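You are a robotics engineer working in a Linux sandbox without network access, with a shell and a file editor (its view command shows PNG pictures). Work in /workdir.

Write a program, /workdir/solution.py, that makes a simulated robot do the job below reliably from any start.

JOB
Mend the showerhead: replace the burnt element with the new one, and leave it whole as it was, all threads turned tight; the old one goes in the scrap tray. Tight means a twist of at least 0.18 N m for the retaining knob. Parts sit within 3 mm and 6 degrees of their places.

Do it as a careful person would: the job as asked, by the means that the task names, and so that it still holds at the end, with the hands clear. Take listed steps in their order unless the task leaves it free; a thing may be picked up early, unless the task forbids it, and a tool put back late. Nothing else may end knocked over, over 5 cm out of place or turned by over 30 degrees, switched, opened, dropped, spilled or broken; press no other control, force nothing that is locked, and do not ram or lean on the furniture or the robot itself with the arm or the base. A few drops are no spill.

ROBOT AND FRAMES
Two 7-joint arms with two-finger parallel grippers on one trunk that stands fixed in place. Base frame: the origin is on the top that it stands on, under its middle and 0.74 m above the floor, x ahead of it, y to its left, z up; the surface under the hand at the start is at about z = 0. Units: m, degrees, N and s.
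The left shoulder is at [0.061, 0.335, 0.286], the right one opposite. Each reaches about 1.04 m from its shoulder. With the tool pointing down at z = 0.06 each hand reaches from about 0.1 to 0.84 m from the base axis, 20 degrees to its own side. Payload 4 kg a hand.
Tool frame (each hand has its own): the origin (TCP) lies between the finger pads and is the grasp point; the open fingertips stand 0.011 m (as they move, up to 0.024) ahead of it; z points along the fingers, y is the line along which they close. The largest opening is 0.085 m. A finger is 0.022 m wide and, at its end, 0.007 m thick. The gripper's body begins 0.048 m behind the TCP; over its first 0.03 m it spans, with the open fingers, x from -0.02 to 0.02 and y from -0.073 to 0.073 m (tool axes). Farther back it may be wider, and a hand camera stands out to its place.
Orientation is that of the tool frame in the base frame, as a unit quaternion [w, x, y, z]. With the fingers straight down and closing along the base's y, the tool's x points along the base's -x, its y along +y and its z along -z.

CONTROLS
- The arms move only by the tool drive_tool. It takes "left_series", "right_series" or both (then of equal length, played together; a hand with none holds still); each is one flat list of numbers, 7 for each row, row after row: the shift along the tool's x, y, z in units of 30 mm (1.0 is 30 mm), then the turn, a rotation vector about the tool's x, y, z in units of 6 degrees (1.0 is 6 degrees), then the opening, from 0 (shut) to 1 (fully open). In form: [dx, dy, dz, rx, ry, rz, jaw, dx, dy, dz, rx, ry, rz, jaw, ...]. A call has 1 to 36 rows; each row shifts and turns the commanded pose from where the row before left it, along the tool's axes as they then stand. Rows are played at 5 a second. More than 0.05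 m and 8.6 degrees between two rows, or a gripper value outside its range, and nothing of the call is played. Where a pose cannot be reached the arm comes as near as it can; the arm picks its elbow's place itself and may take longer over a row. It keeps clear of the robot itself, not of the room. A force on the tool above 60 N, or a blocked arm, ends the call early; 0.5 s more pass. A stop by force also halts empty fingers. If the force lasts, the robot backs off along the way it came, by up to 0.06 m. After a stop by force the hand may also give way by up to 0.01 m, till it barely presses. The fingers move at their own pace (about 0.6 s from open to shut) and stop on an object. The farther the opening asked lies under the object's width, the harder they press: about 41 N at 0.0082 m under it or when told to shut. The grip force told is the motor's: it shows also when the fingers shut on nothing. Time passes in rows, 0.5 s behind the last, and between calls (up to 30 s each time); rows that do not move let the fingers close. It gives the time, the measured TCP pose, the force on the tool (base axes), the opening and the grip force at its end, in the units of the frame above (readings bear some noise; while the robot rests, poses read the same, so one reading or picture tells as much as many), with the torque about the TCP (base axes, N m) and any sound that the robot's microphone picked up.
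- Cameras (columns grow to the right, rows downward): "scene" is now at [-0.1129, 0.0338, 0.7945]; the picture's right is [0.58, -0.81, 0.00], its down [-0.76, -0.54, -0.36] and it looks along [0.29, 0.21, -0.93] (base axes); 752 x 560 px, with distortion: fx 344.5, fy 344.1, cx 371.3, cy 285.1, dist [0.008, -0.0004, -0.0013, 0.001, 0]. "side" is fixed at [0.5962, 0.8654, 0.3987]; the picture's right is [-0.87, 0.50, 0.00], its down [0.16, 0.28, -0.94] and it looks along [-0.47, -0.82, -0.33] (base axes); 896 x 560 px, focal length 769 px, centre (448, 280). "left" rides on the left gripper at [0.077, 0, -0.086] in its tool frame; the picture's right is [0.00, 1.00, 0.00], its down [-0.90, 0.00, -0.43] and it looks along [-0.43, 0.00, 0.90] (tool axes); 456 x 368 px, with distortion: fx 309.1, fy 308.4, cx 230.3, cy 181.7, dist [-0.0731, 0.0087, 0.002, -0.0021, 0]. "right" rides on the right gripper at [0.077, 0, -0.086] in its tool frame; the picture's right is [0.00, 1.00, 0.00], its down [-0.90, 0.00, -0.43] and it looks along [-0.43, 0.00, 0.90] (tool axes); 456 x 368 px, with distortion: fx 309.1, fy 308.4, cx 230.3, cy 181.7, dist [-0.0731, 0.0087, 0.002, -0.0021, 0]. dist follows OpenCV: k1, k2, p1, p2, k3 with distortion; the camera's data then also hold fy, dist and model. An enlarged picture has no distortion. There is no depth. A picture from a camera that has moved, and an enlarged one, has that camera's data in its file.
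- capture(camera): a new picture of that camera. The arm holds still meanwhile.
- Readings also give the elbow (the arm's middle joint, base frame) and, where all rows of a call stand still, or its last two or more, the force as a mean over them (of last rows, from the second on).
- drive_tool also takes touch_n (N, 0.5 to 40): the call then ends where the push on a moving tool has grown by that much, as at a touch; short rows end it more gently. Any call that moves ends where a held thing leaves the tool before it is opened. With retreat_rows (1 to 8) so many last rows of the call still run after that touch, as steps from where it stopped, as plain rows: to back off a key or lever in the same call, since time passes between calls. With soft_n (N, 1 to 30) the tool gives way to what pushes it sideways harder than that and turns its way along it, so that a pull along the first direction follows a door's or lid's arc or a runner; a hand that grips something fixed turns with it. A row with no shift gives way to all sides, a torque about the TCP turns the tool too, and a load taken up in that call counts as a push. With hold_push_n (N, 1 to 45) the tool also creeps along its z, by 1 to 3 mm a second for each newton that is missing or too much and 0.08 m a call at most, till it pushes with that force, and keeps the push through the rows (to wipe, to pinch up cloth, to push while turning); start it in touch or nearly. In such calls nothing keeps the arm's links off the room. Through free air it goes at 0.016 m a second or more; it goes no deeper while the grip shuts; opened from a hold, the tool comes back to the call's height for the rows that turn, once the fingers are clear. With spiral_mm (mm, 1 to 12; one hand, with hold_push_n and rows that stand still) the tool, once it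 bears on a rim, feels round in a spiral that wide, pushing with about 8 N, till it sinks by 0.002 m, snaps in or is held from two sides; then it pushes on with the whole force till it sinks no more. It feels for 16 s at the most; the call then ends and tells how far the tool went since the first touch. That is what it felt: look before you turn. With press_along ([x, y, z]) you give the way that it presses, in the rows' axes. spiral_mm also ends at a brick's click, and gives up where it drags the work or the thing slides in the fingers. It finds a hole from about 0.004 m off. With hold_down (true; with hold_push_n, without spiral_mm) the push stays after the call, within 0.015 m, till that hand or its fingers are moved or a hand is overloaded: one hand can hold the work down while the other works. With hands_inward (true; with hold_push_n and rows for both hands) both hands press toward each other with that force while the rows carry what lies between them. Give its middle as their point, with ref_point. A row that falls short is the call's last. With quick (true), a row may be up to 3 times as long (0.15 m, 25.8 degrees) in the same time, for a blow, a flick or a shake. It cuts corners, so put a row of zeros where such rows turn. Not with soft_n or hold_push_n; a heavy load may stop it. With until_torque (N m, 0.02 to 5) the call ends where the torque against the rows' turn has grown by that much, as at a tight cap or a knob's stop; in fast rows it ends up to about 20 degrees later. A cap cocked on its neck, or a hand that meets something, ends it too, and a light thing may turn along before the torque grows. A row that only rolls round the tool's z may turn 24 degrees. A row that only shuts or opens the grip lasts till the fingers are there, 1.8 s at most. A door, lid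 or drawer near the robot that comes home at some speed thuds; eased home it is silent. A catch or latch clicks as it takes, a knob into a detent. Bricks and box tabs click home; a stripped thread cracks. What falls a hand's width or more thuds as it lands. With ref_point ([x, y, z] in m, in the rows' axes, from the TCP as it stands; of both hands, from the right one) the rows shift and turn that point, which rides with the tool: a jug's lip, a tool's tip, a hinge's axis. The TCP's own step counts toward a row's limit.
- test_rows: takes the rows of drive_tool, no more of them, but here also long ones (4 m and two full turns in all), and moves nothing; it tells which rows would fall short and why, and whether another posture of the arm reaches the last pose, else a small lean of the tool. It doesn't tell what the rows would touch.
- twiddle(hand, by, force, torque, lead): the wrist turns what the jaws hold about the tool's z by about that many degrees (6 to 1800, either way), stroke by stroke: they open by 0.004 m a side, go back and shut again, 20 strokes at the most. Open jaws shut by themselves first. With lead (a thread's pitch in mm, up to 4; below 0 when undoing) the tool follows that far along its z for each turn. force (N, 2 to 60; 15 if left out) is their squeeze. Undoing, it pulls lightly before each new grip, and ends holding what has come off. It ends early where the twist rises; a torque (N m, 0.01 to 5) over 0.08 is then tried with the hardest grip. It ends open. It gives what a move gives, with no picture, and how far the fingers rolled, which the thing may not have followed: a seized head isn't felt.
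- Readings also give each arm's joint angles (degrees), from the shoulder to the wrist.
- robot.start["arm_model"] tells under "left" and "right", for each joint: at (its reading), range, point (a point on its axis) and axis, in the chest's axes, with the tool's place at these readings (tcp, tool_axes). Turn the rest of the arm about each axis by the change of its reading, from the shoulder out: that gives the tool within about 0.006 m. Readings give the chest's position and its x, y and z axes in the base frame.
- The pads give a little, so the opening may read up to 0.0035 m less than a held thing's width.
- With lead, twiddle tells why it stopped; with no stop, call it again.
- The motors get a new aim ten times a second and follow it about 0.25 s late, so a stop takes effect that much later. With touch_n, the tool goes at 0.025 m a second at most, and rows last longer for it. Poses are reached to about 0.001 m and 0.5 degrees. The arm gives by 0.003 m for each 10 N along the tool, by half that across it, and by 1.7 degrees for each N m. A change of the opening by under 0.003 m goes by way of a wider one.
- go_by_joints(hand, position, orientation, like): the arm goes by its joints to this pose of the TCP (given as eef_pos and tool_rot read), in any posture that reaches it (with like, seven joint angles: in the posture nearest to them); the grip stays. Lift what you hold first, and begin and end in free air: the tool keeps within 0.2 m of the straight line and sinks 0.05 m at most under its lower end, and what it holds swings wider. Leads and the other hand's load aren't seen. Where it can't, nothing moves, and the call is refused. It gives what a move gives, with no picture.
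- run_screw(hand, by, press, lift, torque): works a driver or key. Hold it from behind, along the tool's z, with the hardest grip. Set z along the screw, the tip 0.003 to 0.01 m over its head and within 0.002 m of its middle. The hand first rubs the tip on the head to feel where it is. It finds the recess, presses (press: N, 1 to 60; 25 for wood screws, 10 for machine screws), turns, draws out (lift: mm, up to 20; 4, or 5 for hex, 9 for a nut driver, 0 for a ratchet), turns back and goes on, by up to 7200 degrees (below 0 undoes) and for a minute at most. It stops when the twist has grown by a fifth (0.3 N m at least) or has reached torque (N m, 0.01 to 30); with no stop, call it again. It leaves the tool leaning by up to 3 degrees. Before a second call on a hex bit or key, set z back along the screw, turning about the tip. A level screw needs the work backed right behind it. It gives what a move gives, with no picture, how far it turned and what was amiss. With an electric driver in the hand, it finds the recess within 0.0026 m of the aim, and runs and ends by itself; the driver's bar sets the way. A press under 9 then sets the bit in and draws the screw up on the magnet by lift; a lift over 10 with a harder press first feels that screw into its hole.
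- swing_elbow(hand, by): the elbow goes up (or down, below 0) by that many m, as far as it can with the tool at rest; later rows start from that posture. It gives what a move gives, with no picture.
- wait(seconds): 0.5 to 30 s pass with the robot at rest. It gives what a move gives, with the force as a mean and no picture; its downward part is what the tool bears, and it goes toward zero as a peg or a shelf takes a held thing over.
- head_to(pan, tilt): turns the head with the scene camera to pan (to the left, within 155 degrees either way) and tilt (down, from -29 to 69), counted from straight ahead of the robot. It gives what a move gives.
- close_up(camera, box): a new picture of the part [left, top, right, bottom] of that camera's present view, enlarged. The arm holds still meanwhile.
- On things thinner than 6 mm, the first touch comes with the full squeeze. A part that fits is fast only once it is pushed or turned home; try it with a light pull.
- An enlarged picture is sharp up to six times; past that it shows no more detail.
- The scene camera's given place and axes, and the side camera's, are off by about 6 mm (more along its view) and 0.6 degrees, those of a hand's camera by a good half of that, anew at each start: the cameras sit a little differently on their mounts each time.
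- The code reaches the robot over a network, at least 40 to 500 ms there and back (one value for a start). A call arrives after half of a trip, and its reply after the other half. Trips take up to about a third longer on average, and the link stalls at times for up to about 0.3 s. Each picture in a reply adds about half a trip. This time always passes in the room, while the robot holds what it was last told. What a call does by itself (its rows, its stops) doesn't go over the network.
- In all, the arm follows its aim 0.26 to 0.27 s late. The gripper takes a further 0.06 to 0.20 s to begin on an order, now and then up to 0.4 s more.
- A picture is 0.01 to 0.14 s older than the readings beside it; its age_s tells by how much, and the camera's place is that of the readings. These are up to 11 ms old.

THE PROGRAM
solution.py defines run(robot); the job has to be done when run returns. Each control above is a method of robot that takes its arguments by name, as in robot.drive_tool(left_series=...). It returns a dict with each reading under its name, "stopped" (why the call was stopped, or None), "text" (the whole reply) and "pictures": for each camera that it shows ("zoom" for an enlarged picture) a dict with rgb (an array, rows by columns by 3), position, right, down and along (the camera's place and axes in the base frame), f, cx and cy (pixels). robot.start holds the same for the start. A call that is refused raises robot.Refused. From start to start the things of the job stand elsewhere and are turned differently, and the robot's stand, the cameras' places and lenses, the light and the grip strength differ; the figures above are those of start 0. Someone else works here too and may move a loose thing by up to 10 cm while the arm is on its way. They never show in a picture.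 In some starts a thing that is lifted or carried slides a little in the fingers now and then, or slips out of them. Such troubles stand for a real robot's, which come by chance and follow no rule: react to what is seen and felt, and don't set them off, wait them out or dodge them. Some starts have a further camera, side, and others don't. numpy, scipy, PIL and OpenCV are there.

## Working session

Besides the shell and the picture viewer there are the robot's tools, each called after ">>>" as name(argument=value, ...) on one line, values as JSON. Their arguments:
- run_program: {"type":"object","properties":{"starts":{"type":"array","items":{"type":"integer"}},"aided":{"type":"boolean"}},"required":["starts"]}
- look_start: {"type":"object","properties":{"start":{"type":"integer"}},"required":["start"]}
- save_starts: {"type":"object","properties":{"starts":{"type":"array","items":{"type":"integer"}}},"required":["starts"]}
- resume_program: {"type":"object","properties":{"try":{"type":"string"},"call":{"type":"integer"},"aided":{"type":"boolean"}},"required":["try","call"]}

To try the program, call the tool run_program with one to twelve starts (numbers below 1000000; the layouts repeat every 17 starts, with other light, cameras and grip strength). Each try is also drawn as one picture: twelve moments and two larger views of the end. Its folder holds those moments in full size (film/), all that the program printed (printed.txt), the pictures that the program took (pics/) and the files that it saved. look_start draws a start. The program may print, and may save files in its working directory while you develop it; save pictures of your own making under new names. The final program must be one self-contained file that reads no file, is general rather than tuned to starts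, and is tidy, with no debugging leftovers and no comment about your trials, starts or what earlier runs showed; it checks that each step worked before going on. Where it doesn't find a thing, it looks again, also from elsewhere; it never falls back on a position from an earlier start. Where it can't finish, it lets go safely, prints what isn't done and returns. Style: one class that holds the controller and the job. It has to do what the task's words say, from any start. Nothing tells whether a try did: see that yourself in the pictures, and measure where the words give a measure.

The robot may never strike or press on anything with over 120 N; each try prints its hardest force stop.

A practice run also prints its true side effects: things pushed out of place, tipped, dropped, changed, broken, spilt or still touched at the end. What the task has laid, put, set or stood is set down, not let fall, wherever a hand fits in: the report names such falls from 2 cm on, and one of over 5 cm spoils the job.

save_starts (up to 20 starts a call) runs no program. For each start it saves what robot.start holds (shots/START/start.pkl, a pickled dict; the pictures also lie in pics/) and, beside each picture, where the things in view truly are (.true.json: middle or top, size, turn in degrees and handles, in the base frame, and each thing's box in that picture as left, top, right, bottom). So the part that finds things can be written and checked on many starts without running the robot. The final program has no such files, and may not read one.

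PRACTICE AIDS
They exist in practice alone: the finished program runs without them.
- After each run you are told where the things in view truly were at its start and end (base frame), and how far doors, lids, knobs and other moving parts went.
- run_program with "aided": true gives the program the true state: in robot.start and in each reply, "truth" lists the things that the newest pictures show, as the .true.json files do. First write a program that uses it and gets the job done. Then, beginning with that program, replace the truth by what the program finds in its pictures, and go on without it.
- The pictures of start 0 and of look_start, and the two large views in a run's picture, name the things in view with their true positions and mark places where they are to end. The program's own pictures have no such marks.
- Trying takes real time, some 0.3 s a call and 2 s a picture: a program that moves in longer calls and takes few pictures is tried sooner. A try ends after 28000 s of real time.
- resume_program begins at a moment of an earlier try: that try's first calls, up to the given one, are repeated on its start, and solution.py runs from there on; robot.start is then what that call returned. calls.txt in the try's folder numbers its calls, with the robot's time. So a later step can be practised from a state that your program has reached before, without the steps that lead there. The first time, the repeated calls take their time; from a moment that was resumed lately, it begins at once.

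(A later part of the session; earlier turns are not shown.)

```bash
cd /workdir && cat src/g_handle.py
```

```text
    # ---------------------------------------------------------- handling the parts

    @staticmethod
    def grip_height(name, tilt):
        """The TCP's height over a part's foot; a leaning hand reaches deeper."""
        return PARTS[name].grip - 0.00023 * abs(tilt)

    @staticmethod
    def open_for(name):
        return (PARTS[name].width + FINGER_ROOM) / FULL_OPENING

    def holds(self, hand, name):
        return abs(self.state[hand + "_width"] - PARTS[name].width) < 0.0045

    def grasp(self, hand, name, foot):
        """Come down on a part, as the hand is now turned, and shut the fingers on it."""
        yaw, tilt = self.aim[hand][3:]
        pose = np.r_[foot + self.grip_height(name, tilt) * UP, yaw, tilt]
        self.jaw[hand] = self.open_for(name)
        over_rod = ROD_TOP + TIP_AHEAD + 0.004 if name in self.stack else 0.0
        self.ease_down(hand, self.raised(pose, max(pose[2] + 0.028, over_rod)))
        if self.move(hand, pose, step=0.005, touch_n=6.0) and self.aim[hand][2] > pose[2] + 0.002:
            raise RuntimeError(f"the fingers met something on the way down to the {name}")
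        self.set_jaw(hand, 0.0)
        if not self.holds(hand, name):
            self.set_jaw(hand, PARTS[name].width + FINGER_ROOM)
            raise RuntimeError(f"the fingers missed the {name}")
        tcp, tool = self.measured(hand)
        self.held[hand] = SimpleNamespace(name=name, foot=tool.T @ (foot - tcp) * [1.0, 0.0, 1.0],
                                          axis=self.tool_axes(pose).T @ UP)

    def let_go(self, hand):
        """Open the fingers, and tell where the part's foot stands."""
        foot = self.held_pose(hand)[0]
        name, self.held[hand] = self.held[hand].name, None
        self.set_jaw(hand, PARTS[name].width + FINGER_ROOM)
        return foot

    def upright_tilt(self, hand):
        """The hand's tilt at which what it holds stands upright."""
        axis = self.held[hand].axis
        return np.degrees(np.arctan2(axis[0], -axis[2]))

    def carrying_pose(self, hand, foot, yaw, lean=0.0):
        """The pose in which the held part has its foot at this place."""
        pose = np.array([0.0, 0.0, 0.0, yaw, self.upright_tilt(hand) + lean])
        pose[:3] = foot - self.tool_axes(pose) @ self.held[hand].foot
        return pose

    def lower(self, hand, pose, slowly_from):
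        """Lower the held part to the pose, slowly from this far above. Tell how much higher it came to rest."""
        self.ease_down(hand, self.raised(pose, pose[2] + slowly_from))
        self.move(hand, self.raised(pose, pose[2] - 0.006), step=0.004, touch_n=4.0)
        return self.measured(hand)[0][2] - pose[2]

    def set_down(self, hand, place, yaw, lean=0.0):
        """Stand the held part on a place. If it rests too high, as on some other thing, keep it and tell False."""
        name = self.held[hand].name
        leeway = 0.005 if hand in self.mount and self.fit_held(hand) else MOST_SLIDE
        foot = place + PARTS[name].radius * np.sin(np.radians(abs(lean))) * UP
        if self.lower(hand, self.carrying_pose(hand, foot, yaw, lean), 0.025) > leeway:
            return False
        self.loose[name] = np.r_[self.let_go(hand)[:2], place[2]]
        return True

    def lift(self, hand, foot_height):
        rise = foot_height - self.held_pose(hand)[0][2]
        self.move_to_height(hand, self.aim[hand][2] + max(rise, 0.0), step=0.008)

    def reach_for(self, hand, name, tilts):
        """The cost and the pose for grasping a loose part; else None."""
        foot = self.loose[name]
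        like = self.parked_yaw.get((hand, name))
        choices = [choice for tilt in tilts
                   for choice in self.pose_choices(hand, foot, foot[2] + self.grip_height(name, tilt), like, [tilt])]
        return (self.best_pose(hand, choices, self.room([name]))
                or self.best_pose(hand, [(cost + 2.0, pose) for cost, pose in choices], self.room([name, "clutter"])))

    def hover_over(self, hand, name, pose):
        """Go over a loose part, so low that a leaning hand's camera has it in view. Give its fit, or None."""
        foot, part = self.loose[name], PARTS[name]
        in_view = pose[2] + 0.06 / max(np.sin(np.radians(-pose[4])), 0.1)
        self.go_to_rest(OTHER[hand])
        self.travel(hand, self.raised(pose, min(HOVER_HEIGHT, in_view)), pose)
        view = self.close_up(hand, foot + part.height * UP, part.radius + 0.03)
        return self.confirm(view, name, foot, 0.016, [-0.001, 0.001] if hand in self.mount else None)

    def pick_up(self, hand, name, pose):
        """Look at a loose part and take it, unless it turns out to be elsewhere."""
        expected, found = self.loose[name], self.hover_over(hand, name, pose)
        if found and hand not in self.mount:
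            self.calibrate(hand, name, np.r_[found.foot[:2], expected[2]])
            found = self.hover_over(hand, name, pose)
        if not found:
            found = self.search_for(hand, name, partial(self.find_loose, name=name))
            self.loose[name] = found.foot
            if np.linalg.norm(found.foot[:2] - expected[:2]) > 0.008:
                return
            found = self.hover_over(hand, name, pose) or found
        foot = np.r_[found.foot[:2], np.clip(found.foot[2], 0.0, TRAY_FLOOR)]
        self.grasp(hand, name, foot)
        del self.loose[name]
        self.lift(hand, foot[2] + 0.03)

    def fetch(self, hand, name):
        """Take a loose part with the hand upright. One that can't be had so is first put on a free place."""
        for _ in range(5):
            if self.held[OTHER[hand]]:
                self.park(OTHER[hand], taker=hand)
            if self.held[hand] and (self.held[hand].name != name or abs(self.upright_tilt(hand)) > MOST_TILT):
                self.park(hand, taker=hand)
            if self.held[hand]:
                return
            upright = self.reach_for(hand, name, [0.0])
            options = [(upright[0] - 1.5, hand, upright[1])] if upright else []
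            if not upright or upright[0] > 1.5:
                for helper, extra in ((hand, 0.0), (OTHER[hand], 1.0)):
                    found = self.reach_for(helper, name, GRASP_TILTS)
                    options += [(found[0] + extra, helper, found[1])] if found else []
            if not options:
                raise RuntimeError(f"neither hand can get at the {name}")
            _, helper, pose = min(options, key=lambda option: option[0])
            self.pick_up(helper, name, pose)
        raise RuntimeError(f"the {name} could not be picked up")

    def free_place(self, hand, taker):
        """The pose for setting the held part on the bare table, off the holder's way and where taker gets at it."""
        name, points, room = self.held[hand].name, self.map_points(), self.room()
        part, tilt = PARTS[name], self.upright_tilt(hand)
        spare = self.depth(self.open_at[0] & (self.heights() == 0.0)) - part.radius
        from_rod, from_way = self.showerhead_distance(HOLDER_WAY)
        crowding = np.maximum(0.028 - spare, 0.0) + np.maximum(0.075 + part.radius - from_way, 0.0)
        cost = 3.0 * from_rod + 50.0 * crowding + 10.0 * spare
        cost[(spare < 0.01) | (from_way < 0.035 + part.radius) | (points[..., 0] < 0.02 + part.radius)] = np.inf
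        if "new element" in self.loose:
            cost[np.linalg.norm(points - self.loose["new element"][:2], axis=-1) < 0.06 + part.radius] = np.inf
        best = (np.inf, None)
        while cost.min() < best[0]:
            cell = np.unravel_index(cost.argmin(), MAP_SHAPE)
            place, place_cost = points[cell], cost[cell]
            cost[np.linalg.norm(points - place, axis=-1) < 0.025] = np.inf
            choices = self.pose_choices(hand, place, self.grip_height(name, tilt), tilts=[tilt])
            found = self.best_pose(hand, choices, room)
            taken = found and (found if (taker, tilt) == (hand, 0.0) else self.best_pose(
                taker, self.pose_choices(taker, place, part.grip), room))
            if taken and place_cost + taken[0] + found[0] - abs(tilt) / 15.0 < best[0]:
                best = (place_cost + taken[0] + found[0] - abs(tilt) / 15.0, found[1])
        if best[1] is None:
            raise RuntimeError(f"there is no free place for the {name}")
        return best[1]

    def park(self, hand, taker):
        """Set the held part down on a free place."""
        name = self.held[hand].name
        for _ in range(4):
            pose = self.free_place(hand, taker)
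            place = np.r_[pose[:2], 0.0]
            self.go_to_rest(OTHER[hand])
            self.travel(hand, self.raised(pose, self.hover_height(hand)), pose)
            if not self.is_bare(hand, place, PARTS[name].radius + 0.005):
                continue
            if self.set_down(hand, place, pose[3]):
                self.parked_yaw[hand, name] = pose[3]
                return
            self.open_at[0] &= np.linalg.norm(self.map_points() - place[:2], axis=-1) > PARTS[name].radius
        raise RuntimeError(f"the {name} could not be set down")

    def reach_tray(self, hand):
        """The cost and the pose for standing the burnt element in the scrap tray; else None."""
        depth = self.depth(self.tray)
        height = TRAY_FLOOR + PARTS["burnt element"].grip
        inner = np.argwhere(depth > min(0.04, depth.max() - 0.008))
        cells = [tuple(cell) for cell in inner if not np.any(cell % 2)]
        choices = [(cost + 30.0 * (depth.max() - depth[cell]), pose) for cell in cells[::len(cells) // 12 + 1]
                   for cost, pose in self.pose_choices(hand, self.map_points()[cell], height, None, TRAY_TILTS)[::2]]
        return self.best_pose(hand, choices, self.room(["burnt element"]))

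    # ----------------------------------------------------------- holding the pipe

    def shift_showerhead(self):
        """Slide the showerhead by its top part to the place nearby where the hands have the most room."""
        hand, name = self.worker, self.stack[-1]
        from_rod, from_pipe = self.showerhead_distance()
        outline, room = self.map_points()[(from_rod < 0.055) | (from_pipe < 0.015)], self.room(["showerhead"])[0]
        goals = [self.found_at + MOST_SHIFT * self.heading(angle) for angle in range(0, 360, 30)]
        goals = [goal for goal in goals if room[self.map_cells(outline + goal - self.rod)].min() > 0.005]
        merits = [self.room_merit(goal, {}) for goal in goals]
        if max(merits, default=-np.inf) > -np.inf:
            self.view_showerhead()
            self.grasp(hand, name, self.seat(name))
            shift = goals[np.argmax(merits)] - self.rod
            self.move(hand, self.aim[hand] + np.r_[shift, 0.0, 0.0, 0.0], step=0.004, touch_n=15.0)
            self.rod = self.let_go(hand)[:2]

    def make_room(self):
        """Clear the loose parts from the holder's way; if they are not what hinders, shift the showerhead."""
        hand, from_way = self.worker, self.showerhead_distance(HOLDER_WAY)[1]
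        if self.room_merit(self.rod, self.loose) > -np.inf:
            return
        if self.held[hand]:
            self.park(hand, taker=hand)
        if self.room_merit(self.rod, {}) == -np.inf:
            return self.shift_showerhead()
        gaps = {name: from_way[self.map_cells(place)] - PARTS[name].radius for name, place in self.loose.items()}
        for name in sorted(gaps, key=gaps.get):
            if name != "burnt element" and self.room_merit(self.rod, self.loose) == -np.inf:
                self.fetch(hand, name)
                self.park(hand, taker=hand)

    def hold_pipe(self):
        """Take the pipe with the other hand while the worker waits over the rod."""
        hand, holder = self.worker, OTHER[self.worker]
        self.view_pipe()
        plan = self.plan_hold(hand, self.joints(hand), self.aim[hand])
        if plan is None:
            self.make_room()
            self.worker = None
            raise RuntimeError("the hands have no room to work at the showerhead together")
        self.move(hand, np.r_[self.rod, HOVER_HEIGHT, plan.wait_yaw, 0.0])
        self.jaw[holder] = PIPE_OPENING / FULL_OPENING
        planned, grip = self.rod, self.pipe_pose(plan.lean)
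        plan.retreat = self.pipe_pose(plan.lean, PIPE_APPROACH)
        if not self.travel_by_joints(holder, plan.retreat, grip, [plan.elbow_out]):
            raise RuntimeError(f"the {holder} hand has no free way to the pipe")
        self.hold = plan
        if not self.measure_rod() or np.linalg.norm(self.rod - planned) > 0.004:
            raise RuntimeError("the showerhead has been moved")
        self.move(holder, self.pipe_pose(plan.lean, 0.04))
        if self.move(holder, grip, step=0.006, touch_n=6.0):
            raise RuntimeError("the fingers met something on the way to the pipe")
        if abs(self.set_jaw(holder, 0.0) - PIPE_WIDTH) > 0.004:
            raise RuntimeError("the fingers missed the pipe")
        view = self.measure_rod()
        if not view:
            raise RuntimeError("the showerhead could not be measured")
        return view

    def release_pipe(self):
        """Raise the worker to where it waits, and take the holder away."""
        hand, holder = OTHER[self.hold.holder], self.hold.holder
        waiting = np.r_[self.aim[hand][:3], self.hold.wait_yaw, self.aim[hand][4]]
        self.move(hand, waiting)
        self.move_to_height(hand, max(waiting[2], self.hover_height(hand)), step=0.03)
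        self.set_jaw(holder, PIPE_OPENING)
        self.move(holder, self.hold.retreat, step=0.03)
        self.hold = None
        self.go_to_rest(holder)

    # ------------------------------------------------------------------ the knob

    def grasp_knob(self, view):
        """Take the knob where the picture shows it on its thread. Give its place."""
        foot = self.foot_on_rod(view, "knob")
        if foot is None:
            raise RuntimeError("the knob is not on the rod")
        foot[2] = np.clip(foot[2], PARTS["knob"].seat, THREAD_START)
        self.grasp(self.worker, "knob", foot)
        self.held[self.worker].foot = PARTS["knob"].grip * UP
        return foot

    def turn_knob(self, foot, yaw, step=ROLL_STEP, **options):
        """Turn the held knob along its thread. Give its new place, and whether the torque ended the turn."""
        hand = self.worker
        start = self.aim[hand][3]
        yaws = np.linspace(start, yaw, 1 + int(np.ceil(abs(yaw - start) / step - 1e-6)))
        follow = self.carrying_pose(hand, foot + PITCH * (yaw - start) / 360.0 * UP, yaw)
        stopped = self.drive(hand, [*(self.carrying_pose(hand, foot, turned) for turned in yaws), follow], **options)
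        return foot + PITCH * (self.aim[hand][3] - start) / 360.0 * UP, stopped

    def regrip_knob(self, foot, yaw):
        """Open the fingers, roll the hand to this yaw and take the knob again, in its middle."""
        hand, grip = self.worker, PARTS["knob"].grip
        start = np.r_[foot + grip * UP, self.aim[hand][3], 0.0]
        roll = [self.aim[hand], *self.line(self.aim[hand], start), start,
                *self.line(start, np.r_[start[:3], yaw, 0.0], turn=ROLL_STEP)]
        self.held[hand] = None
        self.drive(hand, roll + roll[-1:] * 2, [self.open_for("knob")] * len(roll) + [0.0] * 2)
        if not self.holds(hand, "knob"):
            raise RuntimeError("the fingers missed the knob")
        self.held[hand] = SimpleNamespace(name="knob", foot=grip * UP, axis=-UP)

    def knob_is_on_thread(self):
        """Try the held knob with a light pull."""
        hand = self.worker
        rest = self.aim[hand]
        for rise in (0.002, 0.004):
            self.drive(hand, [self.raised(rest, rest[2] + rise)] * 3)
            pull = -self.mean_force(hand)[2]
            if pull > 3.0:
                break
        self.drive(hand, [rest])
        return pull > 3.0

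    def lift_knob(self):
        """Lift the held knob off the rod if its thread lets it go. Tell whether it is off."""
        hand = self.worker
        rest = self.aim[hand]
        if self.knob_is_on_thread() or self.move_to_height(hand, rest[2] + 0.016, step=0.003, touch_n=5.0):
            self.move(hand, rest, step=0.004)
            return False
        return True

    def tighten_knob(self, foot):
        """Turn the seated knob on, slowly, as far as the pads take it along. Tell whether it measures tight."""
        hand, (low, high) = self.worker, self.hold.stroke
        if self.aim[hand][3] < low + 3.0 * LAST_TURN:
            self.regrip_knob(foot, min(low + 5.0 * LAST_TURN, high))
        twists = []
        for _ in range(3):
            self.drive(hand, self.line(self.aim[hand], self.aim[hand] - [0.0, 0.0, 0.0, LAST_TURN, 0.0], turn=4.0))
            twists.append(self.state[hand + "_ft_torque"][2])
        return np.median(twists) >= TIGHT_TORQUE

    def try_thread(self, place, yaw):
        """Set the held knob on the rod at this place and turn it under a light push. Tell whether the thread took."""
        hand, foot = self.worker, np.r_[place, THREAD_START]
        rest = self.lower(hand, self.carrying_pose(hand, foot, yaw), 0.014)
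        pressed = max(min(rest - 0.0015, -0.001), rest - 0.005)
        self.turn_knob(foot + pressed * UP, yaw - THREAD_TURN, step=8.0)
        self.move_to_height(hand, self.measured(hand)[0][2])
        if self.knob_is_on_thread():
            return True
        self.lift(hand, THREAD_START + 0.014)
        return False

    def start_thread(self):
        """Get the held knob onto its thread, trying round the rod's middle if need be."""
        hand = self.worker
        yaw = max(self.hold.wait_yaw, self.hold.stroke[0] + THREAD_TURN)
        for radius, count in THREAD_SEARCHES:
            self.move(hand, np.r_[self.rod, HOVER_HEIGHT, yaw, 0.0], step=0.008, still=1)
            self.measure_rod()
            self.fit_held(hand)
            places = [self.rod] + [self.rod + radius * self.heading(yaw + 360.0 * k / count) for k in range(count)]
            if any(self.try_thread(place, yaw) for place in places):
                return
        raise RuntimeError("the knob did not take on the thread")
```

```bash
cd /workdir && cat src/h_job.py; cat d1.py; cat d2.py; cat mkdev.sh
```

```text
    # ------------------------------------------------------------------- the job

    def choose_worker(self):
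        """The worker is the hand that leaves the other the most room and best reaches the parts and the tray."""
        merits = {}
        for hand in HANDS:
            if self.over_rod(hand) is not None:
                errands = [self.reach_tray(hand)] + [self.reach_for(hand, name, [0.0]) for name in self.loose]
                effort = sum(0.1 * found[0] if found else 0.6 for found in errands)
                merits[hand] = max(self.hold_merit(hand), -10.0) - effort
        if not merits:
            raise RuntimeError("neither hand can get at the showerhead")
        self.worker, self.rod_yaw = max(merits, key=merits.get), None

    def unscrew_knob(self):
        hand = self.worker
        if "knob" in self.stack:
            foot = self.grasp_knob(self.hold_pipe())
            low, high = self.hold.stroke
            while True:
                foot, _ = self.turn_knob(foot, high)
                if foot[2] > PARTS["knob"].seat + 0.005 and self.lift_knob():
                    break
                if foot[2] > ROD_TOP + 0.002:
                    raise RuntimeError("the knob does not come off")
                self.regrip_knob(foot, low)
            self.stack.remove("knob")
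            self.release_pipe()
        if self.held[hand]:
            self.park(hand, taker=hand)

    def take_off(self, name):
        hand = self.worker
        if name in self.stack:
            self.view_showerhead()
            self.grasp(hand, name, self.seat(name))
            self.lift(hand, ROD_TOP + 0.008)
            self.stack.remove(name)
        if self.held[hand]:
            self.park(hand, taker=hand)

    def pull_element(self):
        hand, name = self.worker, "burnt element"
        if name in self.stack:
            self.hold_pipe()
            self.grasp(hand, name, self.seat(name))
            self.move_to_height(hand, self.aim[hand][2] + 0.012, step=0.002)
            self.lift(hand, ROD_TOP + 0.008)
            self.stack.remove(name)
            self.release_pipe()

    def scrap_element(self):
        name = "burnt element"
        self.pull_element()
        for _ in range(4):
            for hand in (self.worker, OTHER[self.worker]):
                found = self.reach_tray(hand)
                if found:
                    break
            else:
                raise RuntimeError("neither hand can get at the scrap tray")
            self.fetch(hand, name)
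            pose = found[1]
            self.travel(hand, self.raised(pose, self.hover_height(hand)), pose)
            tray = self.find_scrap_tray(self.capture(hand))
            if tray is None or self.depth(tray)[self.map_cells(pose)] < 0.03:
                self.tray = self.search_for(hand, "scrap tray", self.find_scrap_tray)
                self.in_tray |= self.tray
                self.update_ground()
                continue
            if self.set_down(hand, np.r_[pose[:2], TRAY_FLOOR], *pose[3:]):
                self.move_to_height(hand, HOVER_HEIGHT, step=0.03, still=1)
                if not self.shows_scrap(self.capture(hand)):
                    raise RuntimeError("the burnt element is not to be seen in the scrap tray")
                return
        raise RuntimeError("the burnt element could not be set down in the scrap tray")

    def slide_onto_rod(self, name):
        """Lower the held part over the rod. If it comes to rest on the rod's tip, try again, also beside its middle."""
        hand = self.worker
        for aside in ROD_SEARCH:
            self.view_showerhead()
            self.fit_held(hand)
            pose = self.carrying_pose(hand, self.seat(name, self.rod + aside), self.rod_yaw)
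            if self.lower(hand, pose, ROD_TOP + 0.018 - PARTS[name].seat) < MOST_SLIDE:
                return
            self.lift(hand, ROD_TOP + 0.018)
        raise RuntimeError(f"the {name} did not go onto the rod")

    def push_home(self):
        """Press the held element into its catch."""
        self.move_to_height(self.worker, self.aim[self.worker][2] - 0.012, step=0.002, touch_n=20.0)

    def put_on(self, name):
        if name not in self.stack:
            self.fetch(self.worker, name)
            self.slide_onto_rod(name)
            self.stack.append(name)
            if name == "new element":
                self.push_home()
            self.let_go(self.worker)
        self.check_seat(name)

    def check_seat(self, name):
        """See that the part sits in its place. If it is too high, an element is pressed again and a cover taken off."""
        hand, foot = self.worker, self.find_on_rod(name)
        if foot is None:
            self.stack.remove(name)
            self.lost = (hand, name)
            raise RuntimeError(f"the {name} is not to be seen on the rod")
        if foot[2] - PARTS[name].seat < (KNOB_TOLERANCE if name == "knob" else SEAT_TOLERANCE):
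            return
        if name == "new element":
            self.grasp(hand, name, foot)
            self.push_home()
        elif name in COVERS:
            self.grasp(hand, name, foot)
            self.lift(hand, ROD_TOP + 0.018)
            self.stack.remove(name)
        raise RuntimeError(f"the {name} does not sit in its place")

    def screw_knob(self):
        hand = self.worker
        if "knob" not in self.stack:
            self.fetch(hand, "knob")
        view = self.hold_pipe()
        if "knob" in self.stack:
            foot = self.grasp_knob(view)
        else:
            self.start_thread()
            self.stack.append("knob")
            foot = np.r_[self.rod, THREAD_START]
        low, high = self.hold.stroke
        turned, tight = 0.0, False
        while not tight:
            if turned > MOST_TURNS * 360.0:
                raise RuntimeError("the knob does not become tight")
            foot[2] = max(foot[2], PARTS["knob"].seat)
            self.regrip_knob(foot, high)
            foot, stopped = self.turn_knob(foot, low, until_torque=SEATING_TORQUE)
            tight = stopped and self.tighten_knob(foot)
            turned += max(high - self.aim[hand][3], 3.0 * LAST_TURN)
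        self.let_go(hand)
        self.release_pipe()
        self.check_seat("knob")

    def rise(self, hand):
        """Take a hand up to where it hovers. If the other arm is in its way, it steps aside."""
        height = max(self.aim[hand][2], self.hover_height(hand))
        risen = self.attempt(partial(self.move_to_height, hand, height, step=0.01))
        if not risen and "out of reach" in self.state["text"]:
            away = self.heading(self.bearing(self.aim[hand][:2] - self.arms[OTHER[hand]].base))
            self.move(hand, self.aim[hand] + np.r_[0.03 * away, 0.0, 0.0, 0.0], step=0.01)
            self.move_to_height(hand, height, step=0.01)

    def recover(self):
        """Get the hands into free air. What is on the rod stays there."""
        for hand in HANDS:
            held = self.held[hand]
            if held and (held.name in self.stack or not self.holds(hand, held.name)):
                self.let_go(hand)
                if held.name not in self.stack:
                    self.lost = (hand, held.name)
        if self.hold:
            hand = OTHER[self.hold.holder]
            if not self.held[hand]:
                self.set_jaw(hand, PARTS["knob"].width + FINGER_ROOM)
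            self.move_to_height(hand, max(self.aim[hand][2], ROD_TOP + 0.012 + PARTS["knob"].grip), step=0.008)
            self.release_pipe()
        for hand in HANDS:
            self.rise(hand)

    def withdraw(self):
        """Set down what is still held, and take both hands away."""
        for hand in HANDS:
            if self.held[hand]:
                self.park(hand, taker=hand)
        for hand in HANDS:
            self.go_to_rest(hand)

    def steps(self):
        return [("find the showerhead, the new element and the scrap tray", self.survey),
                ("unscrew the knob", self.unscrew_knob),
                *((f"take off the {name}", partial(self.take_off, name)) for name in COVERS),
                ("move the burnt element to the scrap tray", self.scrap_element),
                *((f"put on the {name}", partial(self.put_on, name)) for name in ("new element", *COVERS[::-1])),
                ("screw the knob tight", self.screw_knob)]

    def attempt(self, action):
        """Do something; if it goes wrong, say why and tell False."""
        try:
            action()
            return True
        except (RuntimeError, self.robot.Refused) as trouble:
            print(f"Trouble: {trouble}.")
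            return False

    def get_ready(self):
        if self.worker is None and self.tray is not None:
            self.choose_worker()
        if self.lost:
            self.find_lost()

    def do_step(self, action):
        for _ in range(TRIES):
            if self.attempt(self.get_ready) and self.attempt(action):
                return True
            self.attempt(self.recover)
        return False

    def mend(self):
        steps = self.steps()
        while steps and self.do_step(steps[0][1]):
            steps.pop(0)
        self.attempt(self.withdraw)
        print("Not done: " + "; ".join(words for words, _ in steps) + "." if steps else "The showerhead is mended.")


def run(robot):
    Mender(robot).mend()


# ---------------------------------------------------------------- dev harness
import pickle, re, time, traceback, zlib, base64
np.set_printoptions(precision=1, suppress=True, linewidth=200, legacy='1.25')
TN = {"knob": "retaining knob", "rose": "spray rose", "strainer": "strainer disc", "chamber": "heating chamber",
      "body": "shower body"}
RESUME = None
STOP = None


class Dev(Mender):
    n = 0
    step = 0
    quiet = False
    truth = {}

    def note(s, *a):
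        with open('log.txt', 'a') as f:
            print(f"{s.n:3d} {s.state['time']:6.1f}", *a, file=f)

    def call(s, control, **k):
        s.n += 1
        try:
            r = super().call(control, **k)
        except s.robot.Refused as e:
            s.note('REFUSED', control, str(e)[:200]); raise
        if hasattr(s, 'tw') and s.worker: s.tw.append(r.get(s.worker + '_ft_torque', [0] * 3)[2])
        if r.get('pictures'):
            s.truth = {t['name']: t for t in r.get('truth') or []}
        h = re.findall(r'heard[^\n]*', r['text'])
        if h: s.note('HEARD', h)
        if r['stopped'] and 'asked' not in r['stopped'] or 'out of reach' in r['text']: s.note('STOP', r['text'].split(chr(10))[-1][:300], [r[h + '_eef_pos'] for h in HANDS])
        for hand in HANDS:
            if s.held[hand] and not s.holds(hand, s.held[hand].name): s.note('LOST', hand, s.held[hand].name, r[hand + '_width'])
        return r

    def true(s, name):
        t = s.truth.get(TN.get(name, name))
        if t is None: return None
        xy = np.array(t['centre'][:2]) + (.036 * s.heading(t['yaw']) if name == 'body' else 0)
        return np.r_[xy, t.get('foot_top_z', [np.nan])[0]]

    def fit_standing(s, *a, **k):
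        s.last = super().fit_standing(*a, **k); return s.last

    def find(s, *a):
        s.quiet = True; r = super().find(*a); s.quiet = False
        if r: s.note(' find', a[1], r.foot * 1000, round(r.score, 2), r.points)
        return r

    def fit(s, *a):
        s.last = super().fit(*a); return s.last

    def foot_on_rod(s, view, name):
        r = super().foot_on_rod(view, name); t = s.true(name)
        s.note(' onrod' if r is not None else ' NOTONROD', name, round(s.last.score, 2), s.last.points, '' if r is None else (r - s.seat(name)) * 1000, '' if t is None or r is None else f'err {(r - t) * 1000}')
        return r

    def confirm(s, view, name, foot, reach, rises=None):
        r = super().confirm(view, name, foot, reach, rises)
        if not s.quiet:
            t = s.true(name); f = s.last
            s.note(' see' if r else ' NOSEE', name, f.foot * 1000, 'moved', (f.foot - foot) * 1000, round(f.score, 2), f.points,
                   '' if t is None else f'err {(f.foot - t) * 1000}')
        return r

    def fit_mount(s, hand, *a):
        s.quiet = True; r = super().fit_mount(hand, *a); s.quiet = False
        s.note(' mount', hand, len(a[0]), r if r is None else r * 1000); return r

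    def fit_held(s, hand):
        r = super().fit_held(hand); h = s.held[hand]; t = s.true(h.name)
        s.note(' held' if r else ' NOHELD', h.name, h.foot * 1000, round(s.upright_tilt(hand), 1),
               '' if t is None else f'err {(s.held_pose(hand)[0] - t) * 1000}')
        return r

    def grasp(s, hand, name, foot):
        super().grasp(hand, name, foot); s.note(' grasp', hand, name, s.aim[hand][3:], s.held[hand].foot * 1000, s.state[hand + '_width'], s.state[hand + '_force'])

    def lower(s, hand, pose, f):
        r = super().lower(hand, pose, f); s.note(' lower', pose[:3] * 1000, pose[3:], round(r * 1000, 1), s.state[hand + '_force']); return r

    def let_go(s, hand):
        n = s.held[hand].name; r = super().let_go(hand); s.note(' letgo', n, r * 1000); return r

    def tighten_knob(s, foot):
        s.tw = []; r = super().tighten_knob(foot); s.note(' twist', round(s.aim[s.worker][3], 1), s.tw[-3:], r); return r

    def knob_is_on_thread(s):
        r = super().knob_is_on_thread(); s.note(' onthread', r, round(s.aim[s.worker][2] * 1000, 1)); return r

    def turn_knob(s, foot, yaw, step=ROLL_STEP, **o):
        y = s.aim[s.worker][3]; r = super().turn_knob(foot, yaw, step, **o); w = s.worker
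        if abs(yaw - y) > 4: s.note(' turn', round(y), round(s.aim[w][3]), round(r[0][2] * 1000, 1), r[1], s.state[w + '_force'], s.state[w + '_ft_torque'], s.state[w + '_width'])
        return r

    def plan_hold(s, *a):
        r = super().plan_hold(*a); s.note(' plan', a[0], r and (round(r.score, 2), r.elbow_out, r.lean, round(r.wait_yaw), np.round(r.stroke))); return r

    def in_reach(s, hand, poses):
        s.n += 1; r = super().in_reach(hand, poses)
        if not r: s.note(' NOREACH', hand, s.aim[hand] * [1000, 1000, 1000, 1, 1], poses[-1] * [1000, 1000, 1000, 1, 1])
        return r

    def is_bare(s, *a):
        r = super().is_bare(*a)
        if not r: s.note(' NOTBARE', a[1] * 1000)
        return r

    def attempt(s, action):
        try:
            action(); return True
        except (RuntimeError, s.robot.Refused) as e:
            print(f"{s.n} Trouble: {e}."); s.note('TROUBLE', e); return False

    def mend(s):
        steps = s.steps()
        while s.step < len(steps) and s.step != STOP:
            d = {k: v for k, v in s.__dict__.items() if k not in ('robot', 'last')}
            d['state'] = {k: v for k, v in s.state.items() if k not in ('pictures', 'truth')}
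            open(f'state_{s.step}_{s.n}.pkl', 'wb').write(zlib.compress(pickle.dumps(d)))
            s.note('STEP', s.step, steps[s.step][0], s.worker)
            if not s.do_step(steps[s.step][1]): break
            s.step += 1
        if s.step != STOP: s.attempt(s.withdraw)
        s.note('END', s.step); print('END', s.step, 'of', len(steps))


def run(robot):
    if RESUME:
        s = Dev.__new__(Dev); s.__dict__.update(pickle.loads(zlib.decompress(base64.b64decode(RESUME)))); s.robot = robot; s.state.update(robot.start)
    else:
        s = Dev(robot)
    try:
        s.mend()
    except Exception:
        s.note('CRASH', traceback.format_exc()); print('CRASH', traceback.format_exc()[-300:])


# ---------------------------------------------------------------- forced drops (practice only)
DROP_P = 0.6
TRIES = 3


class Dropper(Dev):
    due = None
    rng = None

    def arm_drop(s, name, span):
        if s.rng is None: s.rng = np.random.default_rng(int(abs(s.robot.start['left_eef_pos'][0] * s.robot.start['right_eef_pos'][1]) * 1e7) + int(s.robot.start['pictures']['left']['f'] * 100)); s.done = set()
        key = (name, s.step); s.due = None
        if key not in s.done:
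            s.done.add(key)
            if s.rng.random() < DROP_P: s.due = s.state['time'] + s.rng.uniform(*span)

    def grasp(s, hand, name, foot):
        super().grasp(hand, name, foot); s.due = None
        if name != 'knob' or name not in s.stack: s.arm_drop(name, (1.5, 9.))

    def lift_knob(s):
        r = super().lift_knob()
        if r: s.arm_drop('knob', (0., 12.))
        return r

    def let_go(s, hand):
        s.due = None; return super().let_go(hand)

    def call(s, control, **k):
        hand = next((h for h in HANDS if h + '_series' in k and s.held[h]), None)
        if control != 'drive_tool' or s.due is None or hand is None: return super().call(control, **k)
        rows = np.reshape(k[hand + '_series'], (-1, 7)); i = max(int((s.due - s.state['time']) / .2), 0)
        if i >= len(rows): return super().call(control, **k)
        name = s.held[hand].name; s.due = None
        rows = rows[:min(i + 3, 36)].copy(); rows[i:, 6] = (PARTS[name].width + .008) / FULL_OPENING
        held, s.held[hand] = s.held[hand], None
        super().call(control, **{**k, hand + '_series': rows.ravel().tolist()})
        r = super().call('drive_tool', **{hand + '_series': [0.] * 14}); s.held[hand] = held
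        foot = s.held_pose(hand)[0]; s.held[hand] = None
        super().call('wait', seconds=1.5); T = {}
        for cam in ('scene', hand): super().call('capture', camera=cam); T.update(s.truth)
        s.held[hand] = held; t = T.get(TN.get(name, name))
        s.note('DROP', name, 'step', s.step, 'from', foot * 1000, 'rod', s.rod * 1000, t and {k: v for k, v in t.items() if k not in ('name', 'box', 'handles')})
        r = dict(r, stopped='the held thing left the tool'); s.state.update(r); return r


def run(robot):
    s = Dropper(robot)
    try:
        s.mend()
    except Exception:
        s.note('CRASH', traceback.format_exc()); print('CRASH', traceback.format_exc()[-300:])
#!/bin/sh
# dev build: real source + harness
cat src/*.py $1 > solution.py
```

```bash
cd /workdir && cat sim3.py; cat sim.py; cat sim2.py; cat dev_vis.py; cat lint.py
```

```text
# dev: mock flow with one part toppled
from sim2 import *
class W3(World):
    def row(s,h,row,kw):
        H=s.hold[h]; p,R=s.cmd[h]; m=s.m; n=s.victim
        if n and row[6]<=0 and H is None and n in s.axis:
            mid=s.part[n]+PARTS[n].height/2*s.axis[n]
            if np.linalg.norm(p-mid)<.03 and abs(R[:,1]@s.axis[n])<.1:
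                s.hold[h]=(n,R.T@(s.part[n]-p)); s.ax=R.T@s.axis[n]; s.w[h]=PARTS[n].width; return
        if H and H[0]==n and n in s.axis:
            if row[6]>0:
                s.hold[h]=None; s.w[h]=row[6]*.085; s.moves+=[round(s.axis[n][2])]
                if s.axis[n][2]>.9: del s.axis[n]; s.part[n][2]=0
                return
            f=p+R@H[1]; a=R@s.ax; low=(f+PARTS[n].height/2*a)[2]-m.half_height(n,a); s.axis[n]=a; s.part[n]=f
            if low<-.0005 and 'touch_n' in kw: s.cmd[h]=(p-low*UP,R); s.part[n]=f-low*UP; return 'touch, as asked'
            return
        return super().row(h,row,kw)
class S3(Stub):
    def fit_fallen(s,v,name,place):
        w=s.robot; a=w.axis.get(name,UP); mid=w.part[name]+PARTS[name].height/2*a
        return NS(place=np.r_[mid[:2],0.002],axis=a if abs(a[2])<.5 else np.sign(a[2])*UP)
def trial(seed):
    rng=np.random.default_rng(seed); n=int(rng.integers(101,122))
    w=W3(n%17); m=S3(w); m.log=[]; w.m=m; w.gap=(1,); M=pickle.load(open(f'v/map{n}.pkl','rb')); w.axis={}; w.victim=None; w.moves=[]
    m.MAP=M; m.TR=M['tray']; w.setup(M['rod'].copy(),M['pipe'],M['loose']['new element'].copy())
    name=str(rng.choice(['new element','new element','chamber','knob'])); out=io.StringIO(); t0=time.time()
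    with contextlib.redirect_stdout(out):
        for k,(_,a) in enumerate(m.steps()[:6]): m.do_step(a)
        for _ in range(200):
            d=rng.uniform(0,.08)*m.heading(rng.uniform(0,360)); p=w.part[name][:2]+d
            if free(m,w,name,p) or (m.depth(m.in_tray)[m.map_cells(p)]>.02): break
        a=-UP if rng.random()<.25 else np.r_[m.heading(rng.uniform(0,360)),0]
        w.victim=name; w.axis[name]=a; w.part[name]=m.resting_foot(name,np.r_[p,0],a); m.loose[name]=np.r_[p,0]; m.fallen[name]=a; t=w.t; t1=time.time()
        try: ok=m.do_step(lambda:m.fetch(m.worker,name))
        except Exception as e:
            import traceback; ok=False; out.write('CRASH '+traceback.format_exc()[-400:])
    print(seed,'map',n,name,p.round(3),round(m.bearing(a)),a[2],m.worker,'OK' if ok else 'FAIL',w.moves,round(w.t-t),'s cpu',round(time.time()-t1),w.gap[0],*sorted(set(out.getvalue().strip().split('\n'))),flush=True)
    return m,w
if __name__=='__main__':
    for s in sys.argv[1:]: trial(int(s))
# dev: whole flow on a kinematic world with stubbed vision
from dev_vis import *
from dev_truth import truth,paint
from mock import Mock
import sys,time
PARTS=G['PARTS']; UP=G['UP']
class World(Mock):
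    def setup(s,rod,pipe,el):
        s.rod=rod; s.pipe=pipe; s.part={n:np.r_[rod,p.seat] for n,p in PARTS.items()}; s.part['new element']=np.array(el); s.hold={'left':None,'right':None}; s.turns=0; s.on=True; s.yaw={}
    def row(s,h,row,kw):
        m=s.m; o=G['OTHER'][h]; g=m.robot_gap(m.balls(h,s.q[h]),m.balls(o,s.q[o]))
        if g<s.gap[0]: s.gap=(round(g,4),h,round(s.t))
        p,R=s.cmd[h]; yaw=np.degrees(np.arctan2(R[1,1],R[0,1])); d=(yaw-s.yaw.get(h,yaw)+180)%360-180; s.yaw[h]=yaw; s.F[h]=np.zeros(3); s.T[h]=np.zeros(3)
        H=s.hold[h]
        if row[6]>0: s.w[h]=row[6]*.085; s.hold[h]=None; return
        if H is None:
            s.w[h]=0
            for n,f in s.part.items():
                if np.linalg.norm(p-f-PARTS[n].grip*UP)<.011 and PARTS[n].width>s.w[h]: s.hold[h]=(n,R.T@(f-p)); s.w[h]=PARTS[n].width
            if np.linalg.norm(p[:2]-s.rod-.085*m.heading(s.pipe))<.008 and p[2]<.035: s.w[h]=.0246
            return
        n,o=H; f=p+R@o
        if kw.get('touch_n')==15:
            d_=f[:2]-s.part[n][:2]
            for g_ in s.part.values():
                if np.linalg.norm(g_[:2]-s.rod)<.004: g_[:2]+=d_
            s.rod=s.rod+d_; return
        over=np.linalg.norm(f[:2]-s.rod)<.003; stop=None
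        if n=='knob' and over and (s.on or f[2]<.1242):
            if s.on or d<0:
                s.turns+=d/360; s.on=s.turns<6.1
            else: s.turns=6.11
            z=.116+.00125*max(s.turns,0) if s.on else .1237
            if s.on and f[2]>z+.001: s.F[h][2]=-7
            if s.turns<0:
                s.T[h][2]=-s.turns*360*.02
                if 'until_torque' in kw: stop='torque, as asked'
            if 'touch_n' in kw and (not s.on or f[2]>z+.002): stop='touch, as asked'; s.cmd[h]=(p+(z-f[2])*UP,R)
            f[2]=z
        else:
            z=PARTS[n].seat if over and n!='knob' else .004+.016*np.hypot(R[2,0],R[2,1]) if n=='burnt element' else 0
            if f[2]<z-.0005 and 'touch_n' in kw: stop='touch, as asked'; s.cmd[h]=(p+(z-f[2])*UP,R); f[2]=z
        s.part[n]=f; return stop
    def wait(s,seconds): s.t+=seconds+.3; return s.reply()
class Stub(G['Mender']):
    def make_view(s,hand,p): return NS(hand=hand,rgb=p['rgb'],focal=np.array([p['f']]*2),centre=np.array([p['cx'],p['cy']]),origin=np.array(p['position']),axes=np.c_[p['right'],p['down'],p['along']],tool=s.measured(hand),width=s.state[hand+'_width'])
    def sees(s,v,n,f):
        k=len(s.outline(v,n,f,UP,s.hiders(v.hand,n,f))[0]); p=f+s.face_points(n)
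        return k>=25 and s.visible(v,p,[*s.fingers(v),*s.hiders(v.hand,n,f)]).sum()>=3
    def learn_table_colour(s,*a): pass
    def add_to_map(s,v): pass
    def find_showerhead(s,v): return (1,s.robot.rod,s.robot.pipe)
    def find_loose(s,v,name): return NS(foot=s.robot.part[name].copy(),score=1,points=50) if s.tray is None or s.sees(v,name,s.robot.part[name]) else None
    def find_scrap_tray(s,v): return s.TR
    def survey(s):
        super().survey(); s.__dict__.update(s.MAP); s.found_at=s.rod
    def foot_on_rod(s,v,n): return s.robot.part[n].copy()
    def confirm(s,v,n,foot,reach,rises=None):
        f=np.r_[s.robot.rod,0] if n=='body' else s.robot.part[n]
        near=np.linalg.norm((f-foot)[:2])<reach
        if near and not s.sees(v,n,f): print('HIDDEN',n,s.aim[v.hand][3:].round()); return None
        return NS(foot=f.copy(),score=.9,points=80) if near else None
    def fit_pipe(s,v,rod): return s.robot.pipe,.5
    def fit_held(s,h): return True
    def is_bare(s,*a): return True
    def shows_scrap(s,v): return True
    def fit_mount(s,h,views,n,foot): s.log.append(f'cal{h[0]}{len(views)}'); return np.zeros(6)
    def go_by_joints(s,*a): s.J+=1; return super().go_by_joints(*a)
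    def do_step(s,a):
        t=s.robot.t; s.J=0; r=super().do_step(a); s.log.append(f'{s.robot.t-t:.0f}'+'j'*s.J); return r
def one(n,show=False):
    w=World(n%17); m=Stub(w); m.log=[]; w.m=m; w.gap=(1,)
    if os.path.exists(f'v/map{n}.pkl'): M=pickle.load(open(f'v/map{n}.pkl','rb'))
    else:
        T=truth(n); k=mender(); paint(k,T,G); P=k.map_points(); t=T['scrap tray']; o=P-t['centre'][:2]
        tr=(abs(o@k.heading(t['yaw']))<t['size'][0]/2)&(abs(o@k.heading(t['yaw']+90))<t['size'][1]/2)
        op=np.zeros_like(k.open_at); op[:]=(k.ground==0)&(P[...,0]>0)&(abs(P[...,1])<.45)&(k.showerhead_distance()[0]>.08)
        for a in k.arms.values(): op&=np.linalg.norm(P-a.base,axis=-1)>.07
        M=dict(rod=k.rod,pipe=k.pipe,loose=k.loose,tray=tr,ground=k.ground,open_at=op)
    m.MAP=M; m.TR=M['tray']; w.setup(M['rod'].copy(),M['pipe'],M['loose']['new element'].copy())
    places={}; park=m.park
    def p(h,taker):
        nm=m.held[h].name; park(h,taker); places[nm+str(len(places))]=(m.loose[nm].copy(),nm)
    m.park=p
    t0=time.time(); print(n,end=' '); m.mend(); print('   ',m.worker,round(w.t),'s',w.calls,'calls',round(time.time()-t0),'cpu',w.gap,*m.log)
    H=m.ground; im=cv2.applyColorMap(np.uint8(np.sqrt(H/.27)*255),cv2.COLORMAP_TURBO); im[m.open_at[0]&(H==0)]=(255,255,255); im=cv2.resize(im,None,fx=2,fy=2)
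    px=lambda q:tuple(int(x) for x in ((q[:2]-G['MAP_CORNER'])/.0025)[::-1])
    cv2.circle(im,px(m.rod),22,(0,0,255),2); cv2.line(im,px(m.rod),px(m.rod+.28*m.heading(m.pipe)),(0,0,255),2)
    for f,nm in places.values(): cv2.circle(im,px(f),int(PARTS[nm].radius/.0025),(255,0,0),-1)
    return np.ascontiguousarray(im[::-1,::-1])
if __name__=='__main__':
    from sheet import sheet
    ns=[int(a) for a in sys.argv[1:]] or list(range(17))
    sheet([one(n) for n in ns],'v/a.png',4,480,labels=ns)
# dev: whole flow on the mock with one thing moved at random before a step
from sim import *
import io,contextlib
from scipy import ndimage
def free(m,w,name,p,pipe=None):
    P=m.map_points(); H=m.MAP['ground']; solid=(H>0.0)&~m.in_tray if name=='new element' and False else H>0
    for n,f in w.part.items():
        if n!=name and np.linalg.norm(f[:2]-w.rod)>.01 and f[2]<.01: solid=solid|(np.linalg.norm(P-f[:2],axis=-1)<PARTS[n].radius)
    for a in m.arms.values(): solid=solid|(np.linalg.norm(P-a.base,axis=-1)<.055)
    solid=solid|(np.linalg.norm(P,axis=-1)<.06)|(P[...,0]<-.01)
    def body(rod,pipe):
        o=P-rod; al=np.clip(o@m.heading(pipe),0,.127)
        return (np.linalg.norm(o,axis=-1)<.06)|(np.linalg.norm(o-al[...,None]*m.heading(pipe),axis=-1)<.02)
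    if name=='body': return not (solid&body(p,pipe)).any()
    solid=solid|body(w.rod,w.pipe)
    return not (solid&(np.linalg.norm(P-p,axis=-1)<PARTS[name].radius+.005)).any()
def trial(seed,kind):
    rng=np.random.default_rng(seed); n=int(rng.integers(17,41) if seed<1000 else rng.integers(101,122))
    w=World(n%17); m=Stub(w); m.log=[]; w.m=m; w.gap=(1,); M=pickle.load(open(f'v/map{n}.pkl','rb'))
    m.MAP=M; m.TR=M['tray']; w.setup(M['rod'].copy(),M['pipe'],M['loose']['new element'].copy())
    if kind=='body': step,name=int(rng.choice([1,2,3,4,5,5,6,8,10])),'body'
    else: step=int(rng.integers(6,11)); name=['new element','chamber','strainer','rose','knob'][step-6]
    do=m.do_step; count=[0]; info=['']
    def do_step(a):
        if count[0]==step:
            if m.worker is None: m.choose_worker()
            for _ in range(200):
                d=rng.uniform(.04,.1)*m.heading(rng.uniform(0,360)); pipe=w.pipe+rng.uniform(-15,15)
                if name=='body' and free(m,w,name,w.rod+d,pipe):
                    for f in w.part.values():
                        if np.linalg.norm(f[:2]-w.rod)<.005: f[:2]+=d
                    w.rod=w.rod+d; w.pipe=pipe; info[0]=f'{w.rod.round(3)} {pipe:.0f}'; break
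                if name!='body' and free(m,w,name,w.part[name][:2]+d): w.part[name][:2]+=d; w.part[name][2]=0; info[0]=f'{w.part[name].round(3)}'; break
        count[0]+=1; return do(a)
    m.do_step=do_step; out=io.StringIO()
    try:
        with contextlib.redirect_stdout(out): m.mend()
    except Exception as e: out.write('CRASH '+repr(e)+'\n')
    L=out.getvalue().strip().split('\n'); print(seed,'map',n,name,'step',step,info[0],m.worker,round(w.t),w.gap[0],'OK' if 'mended' in L[-1] else 'FAIL',*sorted(set(L[:-1])),L[-1][:50] if 'mended' not in L[-1] else '',flush=True)
    return m,w
if __name__=='__main__':
    for s in sys.argv[2:]: trial(int(s),sys.argv[1])
import pickle,json,numpy as np,cv2,glob,os
from types import SimpleNamespace as NS
from scipy.spatial.transform import Rotation as Rot
np.set_printoptions(precision=4,suppress=True,linewidth=170,legacy='1.25')
def source(): return ''.join(open(f).read() for f in sorted(glob.glob('/workdir/src/*.py')))
G={}; exec(compile(source(),'src','exec'),G)
ST=pickle.load(open('/workdir/shots/3/start.pkl','rb'))
def mender(st=ST): return G['Mender'](NS(start=st))
def tool_from(p):
    A=np.c_[p['right'],p['down'],p['along']]; c,s=np.cos(np.radians(25.6)),np.sin(np.radians(25.6))
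    L=np.array([[0,1,0],[-c,0,-s],[-s,0,c]]).T
    R=A@L.T; return np.array(p['position'])-R@[.077,0,-.086],R
def getview(m,f,width=.06,hand=None):
    p=json.load(open(f.replace('.png','.json'))); p['rgb']=cv2.imread(f)[:,:,::-1]
    hand=hand or('left' if 'left' in os.path.basename(f) else 'right')
    t,R=tool_from(p); q=Rot.from_matrix(R).as_quat()
    m.state[hand+'_eef_pos']=t; m.state[hand+'_tool_rot']=[q[3],*q[:3]]; m.state[hand+'_width']=width
    return m.make_view(hand,p)
def draw(m,v,items,scale=1):
    im=np.ascontiguousarray(v.rgb[:,:,::-1]).astype(np.uint8); im=cv2.resize(im,None,fx=scale,fy=scale,interpolation=cv2.INTER_CUBIC)
    for name,foot,axis,hid in items:
        pts,w=m.outline(v,name,foot,axis,hid)
        if len(pts)==0: continue
        s=m.edge_support(v,pts,w)
        for p,k in zip(m.project(v,pts),s): cv2.circle(im,tuple(int(x) for x in ((p+.5)*scale-.5)*8),9,(0,255,0) if k>.4 else (0,0,255),-1,cv2.LINE_AA,3)
    return im
def pics(run):
    calls=[int(l.split()[0]) for l in open(f'/workdir/runs/{run}/calls.txt') if 'close_up' in l or 'capture' in l]
    fs=[f for f in sorted(glob.glob(f'/workdir/runs/{run}/pics/*.png')) if not os.path.basename(f).startswith('000')]
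    return dict(zip(calls,fs[len(fs)-len(calls):]))
def restore(run,step):
    import zlib
    m=mender(); m.__dict__.update(pickle.loads(zlib.decompress(open(glob.glob(f'/workdir/runs/{run}/state_{step}_*.pkl')[0],'rb').read()))); return m
import ast,re,glob,collections
src=''.join(open(f).read() for f in sorted(glob.glob('src/*.py'))); t=ast.parse(src)
words=collections.Counter(re.findall(r'\w+',src))
for n in ast.walk(t):
    if isinstance(n,ast.FunctionDef):
        if words[n.name]<2 and n.name not in('run','__init__'): print('unused def',n.name)
        loads={x.id for x in ast.walk(n) if isinstance(x,ast.Name) and isinstance(x.ctx,ast.Load)}
        for x in ast.walk(n):
            if isinstance(x,ast.Name) and isinstance(x.ctx,ast.Store) and x.id not in loads and x.id!='_': print('unused local',n.name,x.id)
        for a in n.args.args:
            if a.arg not in loads: print('unused arg',n.name,a.arg)
for n in t.body:
    if isinstance(n,ast.Assign) and words[n.targets[0].id]<2: print('unused const',n.targets[0].id)
    if isinstance(n,(ast.Import,ast.ImportFrom)):
        for a in n.names:
            if words[a.asname or a.name]<2: print('unused import',a.name)
L=src.split('\n')
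for i,l in enumerate(L):
    if len(l)>120: print('long',i+1,len(l))
    if re.match(r'    (def |@|# ---)',l) and L[i-1].strip() and not L[i-1].strip().startswith('@'): print('no blank before',i+1,l)
print(len(L),'lines')
```

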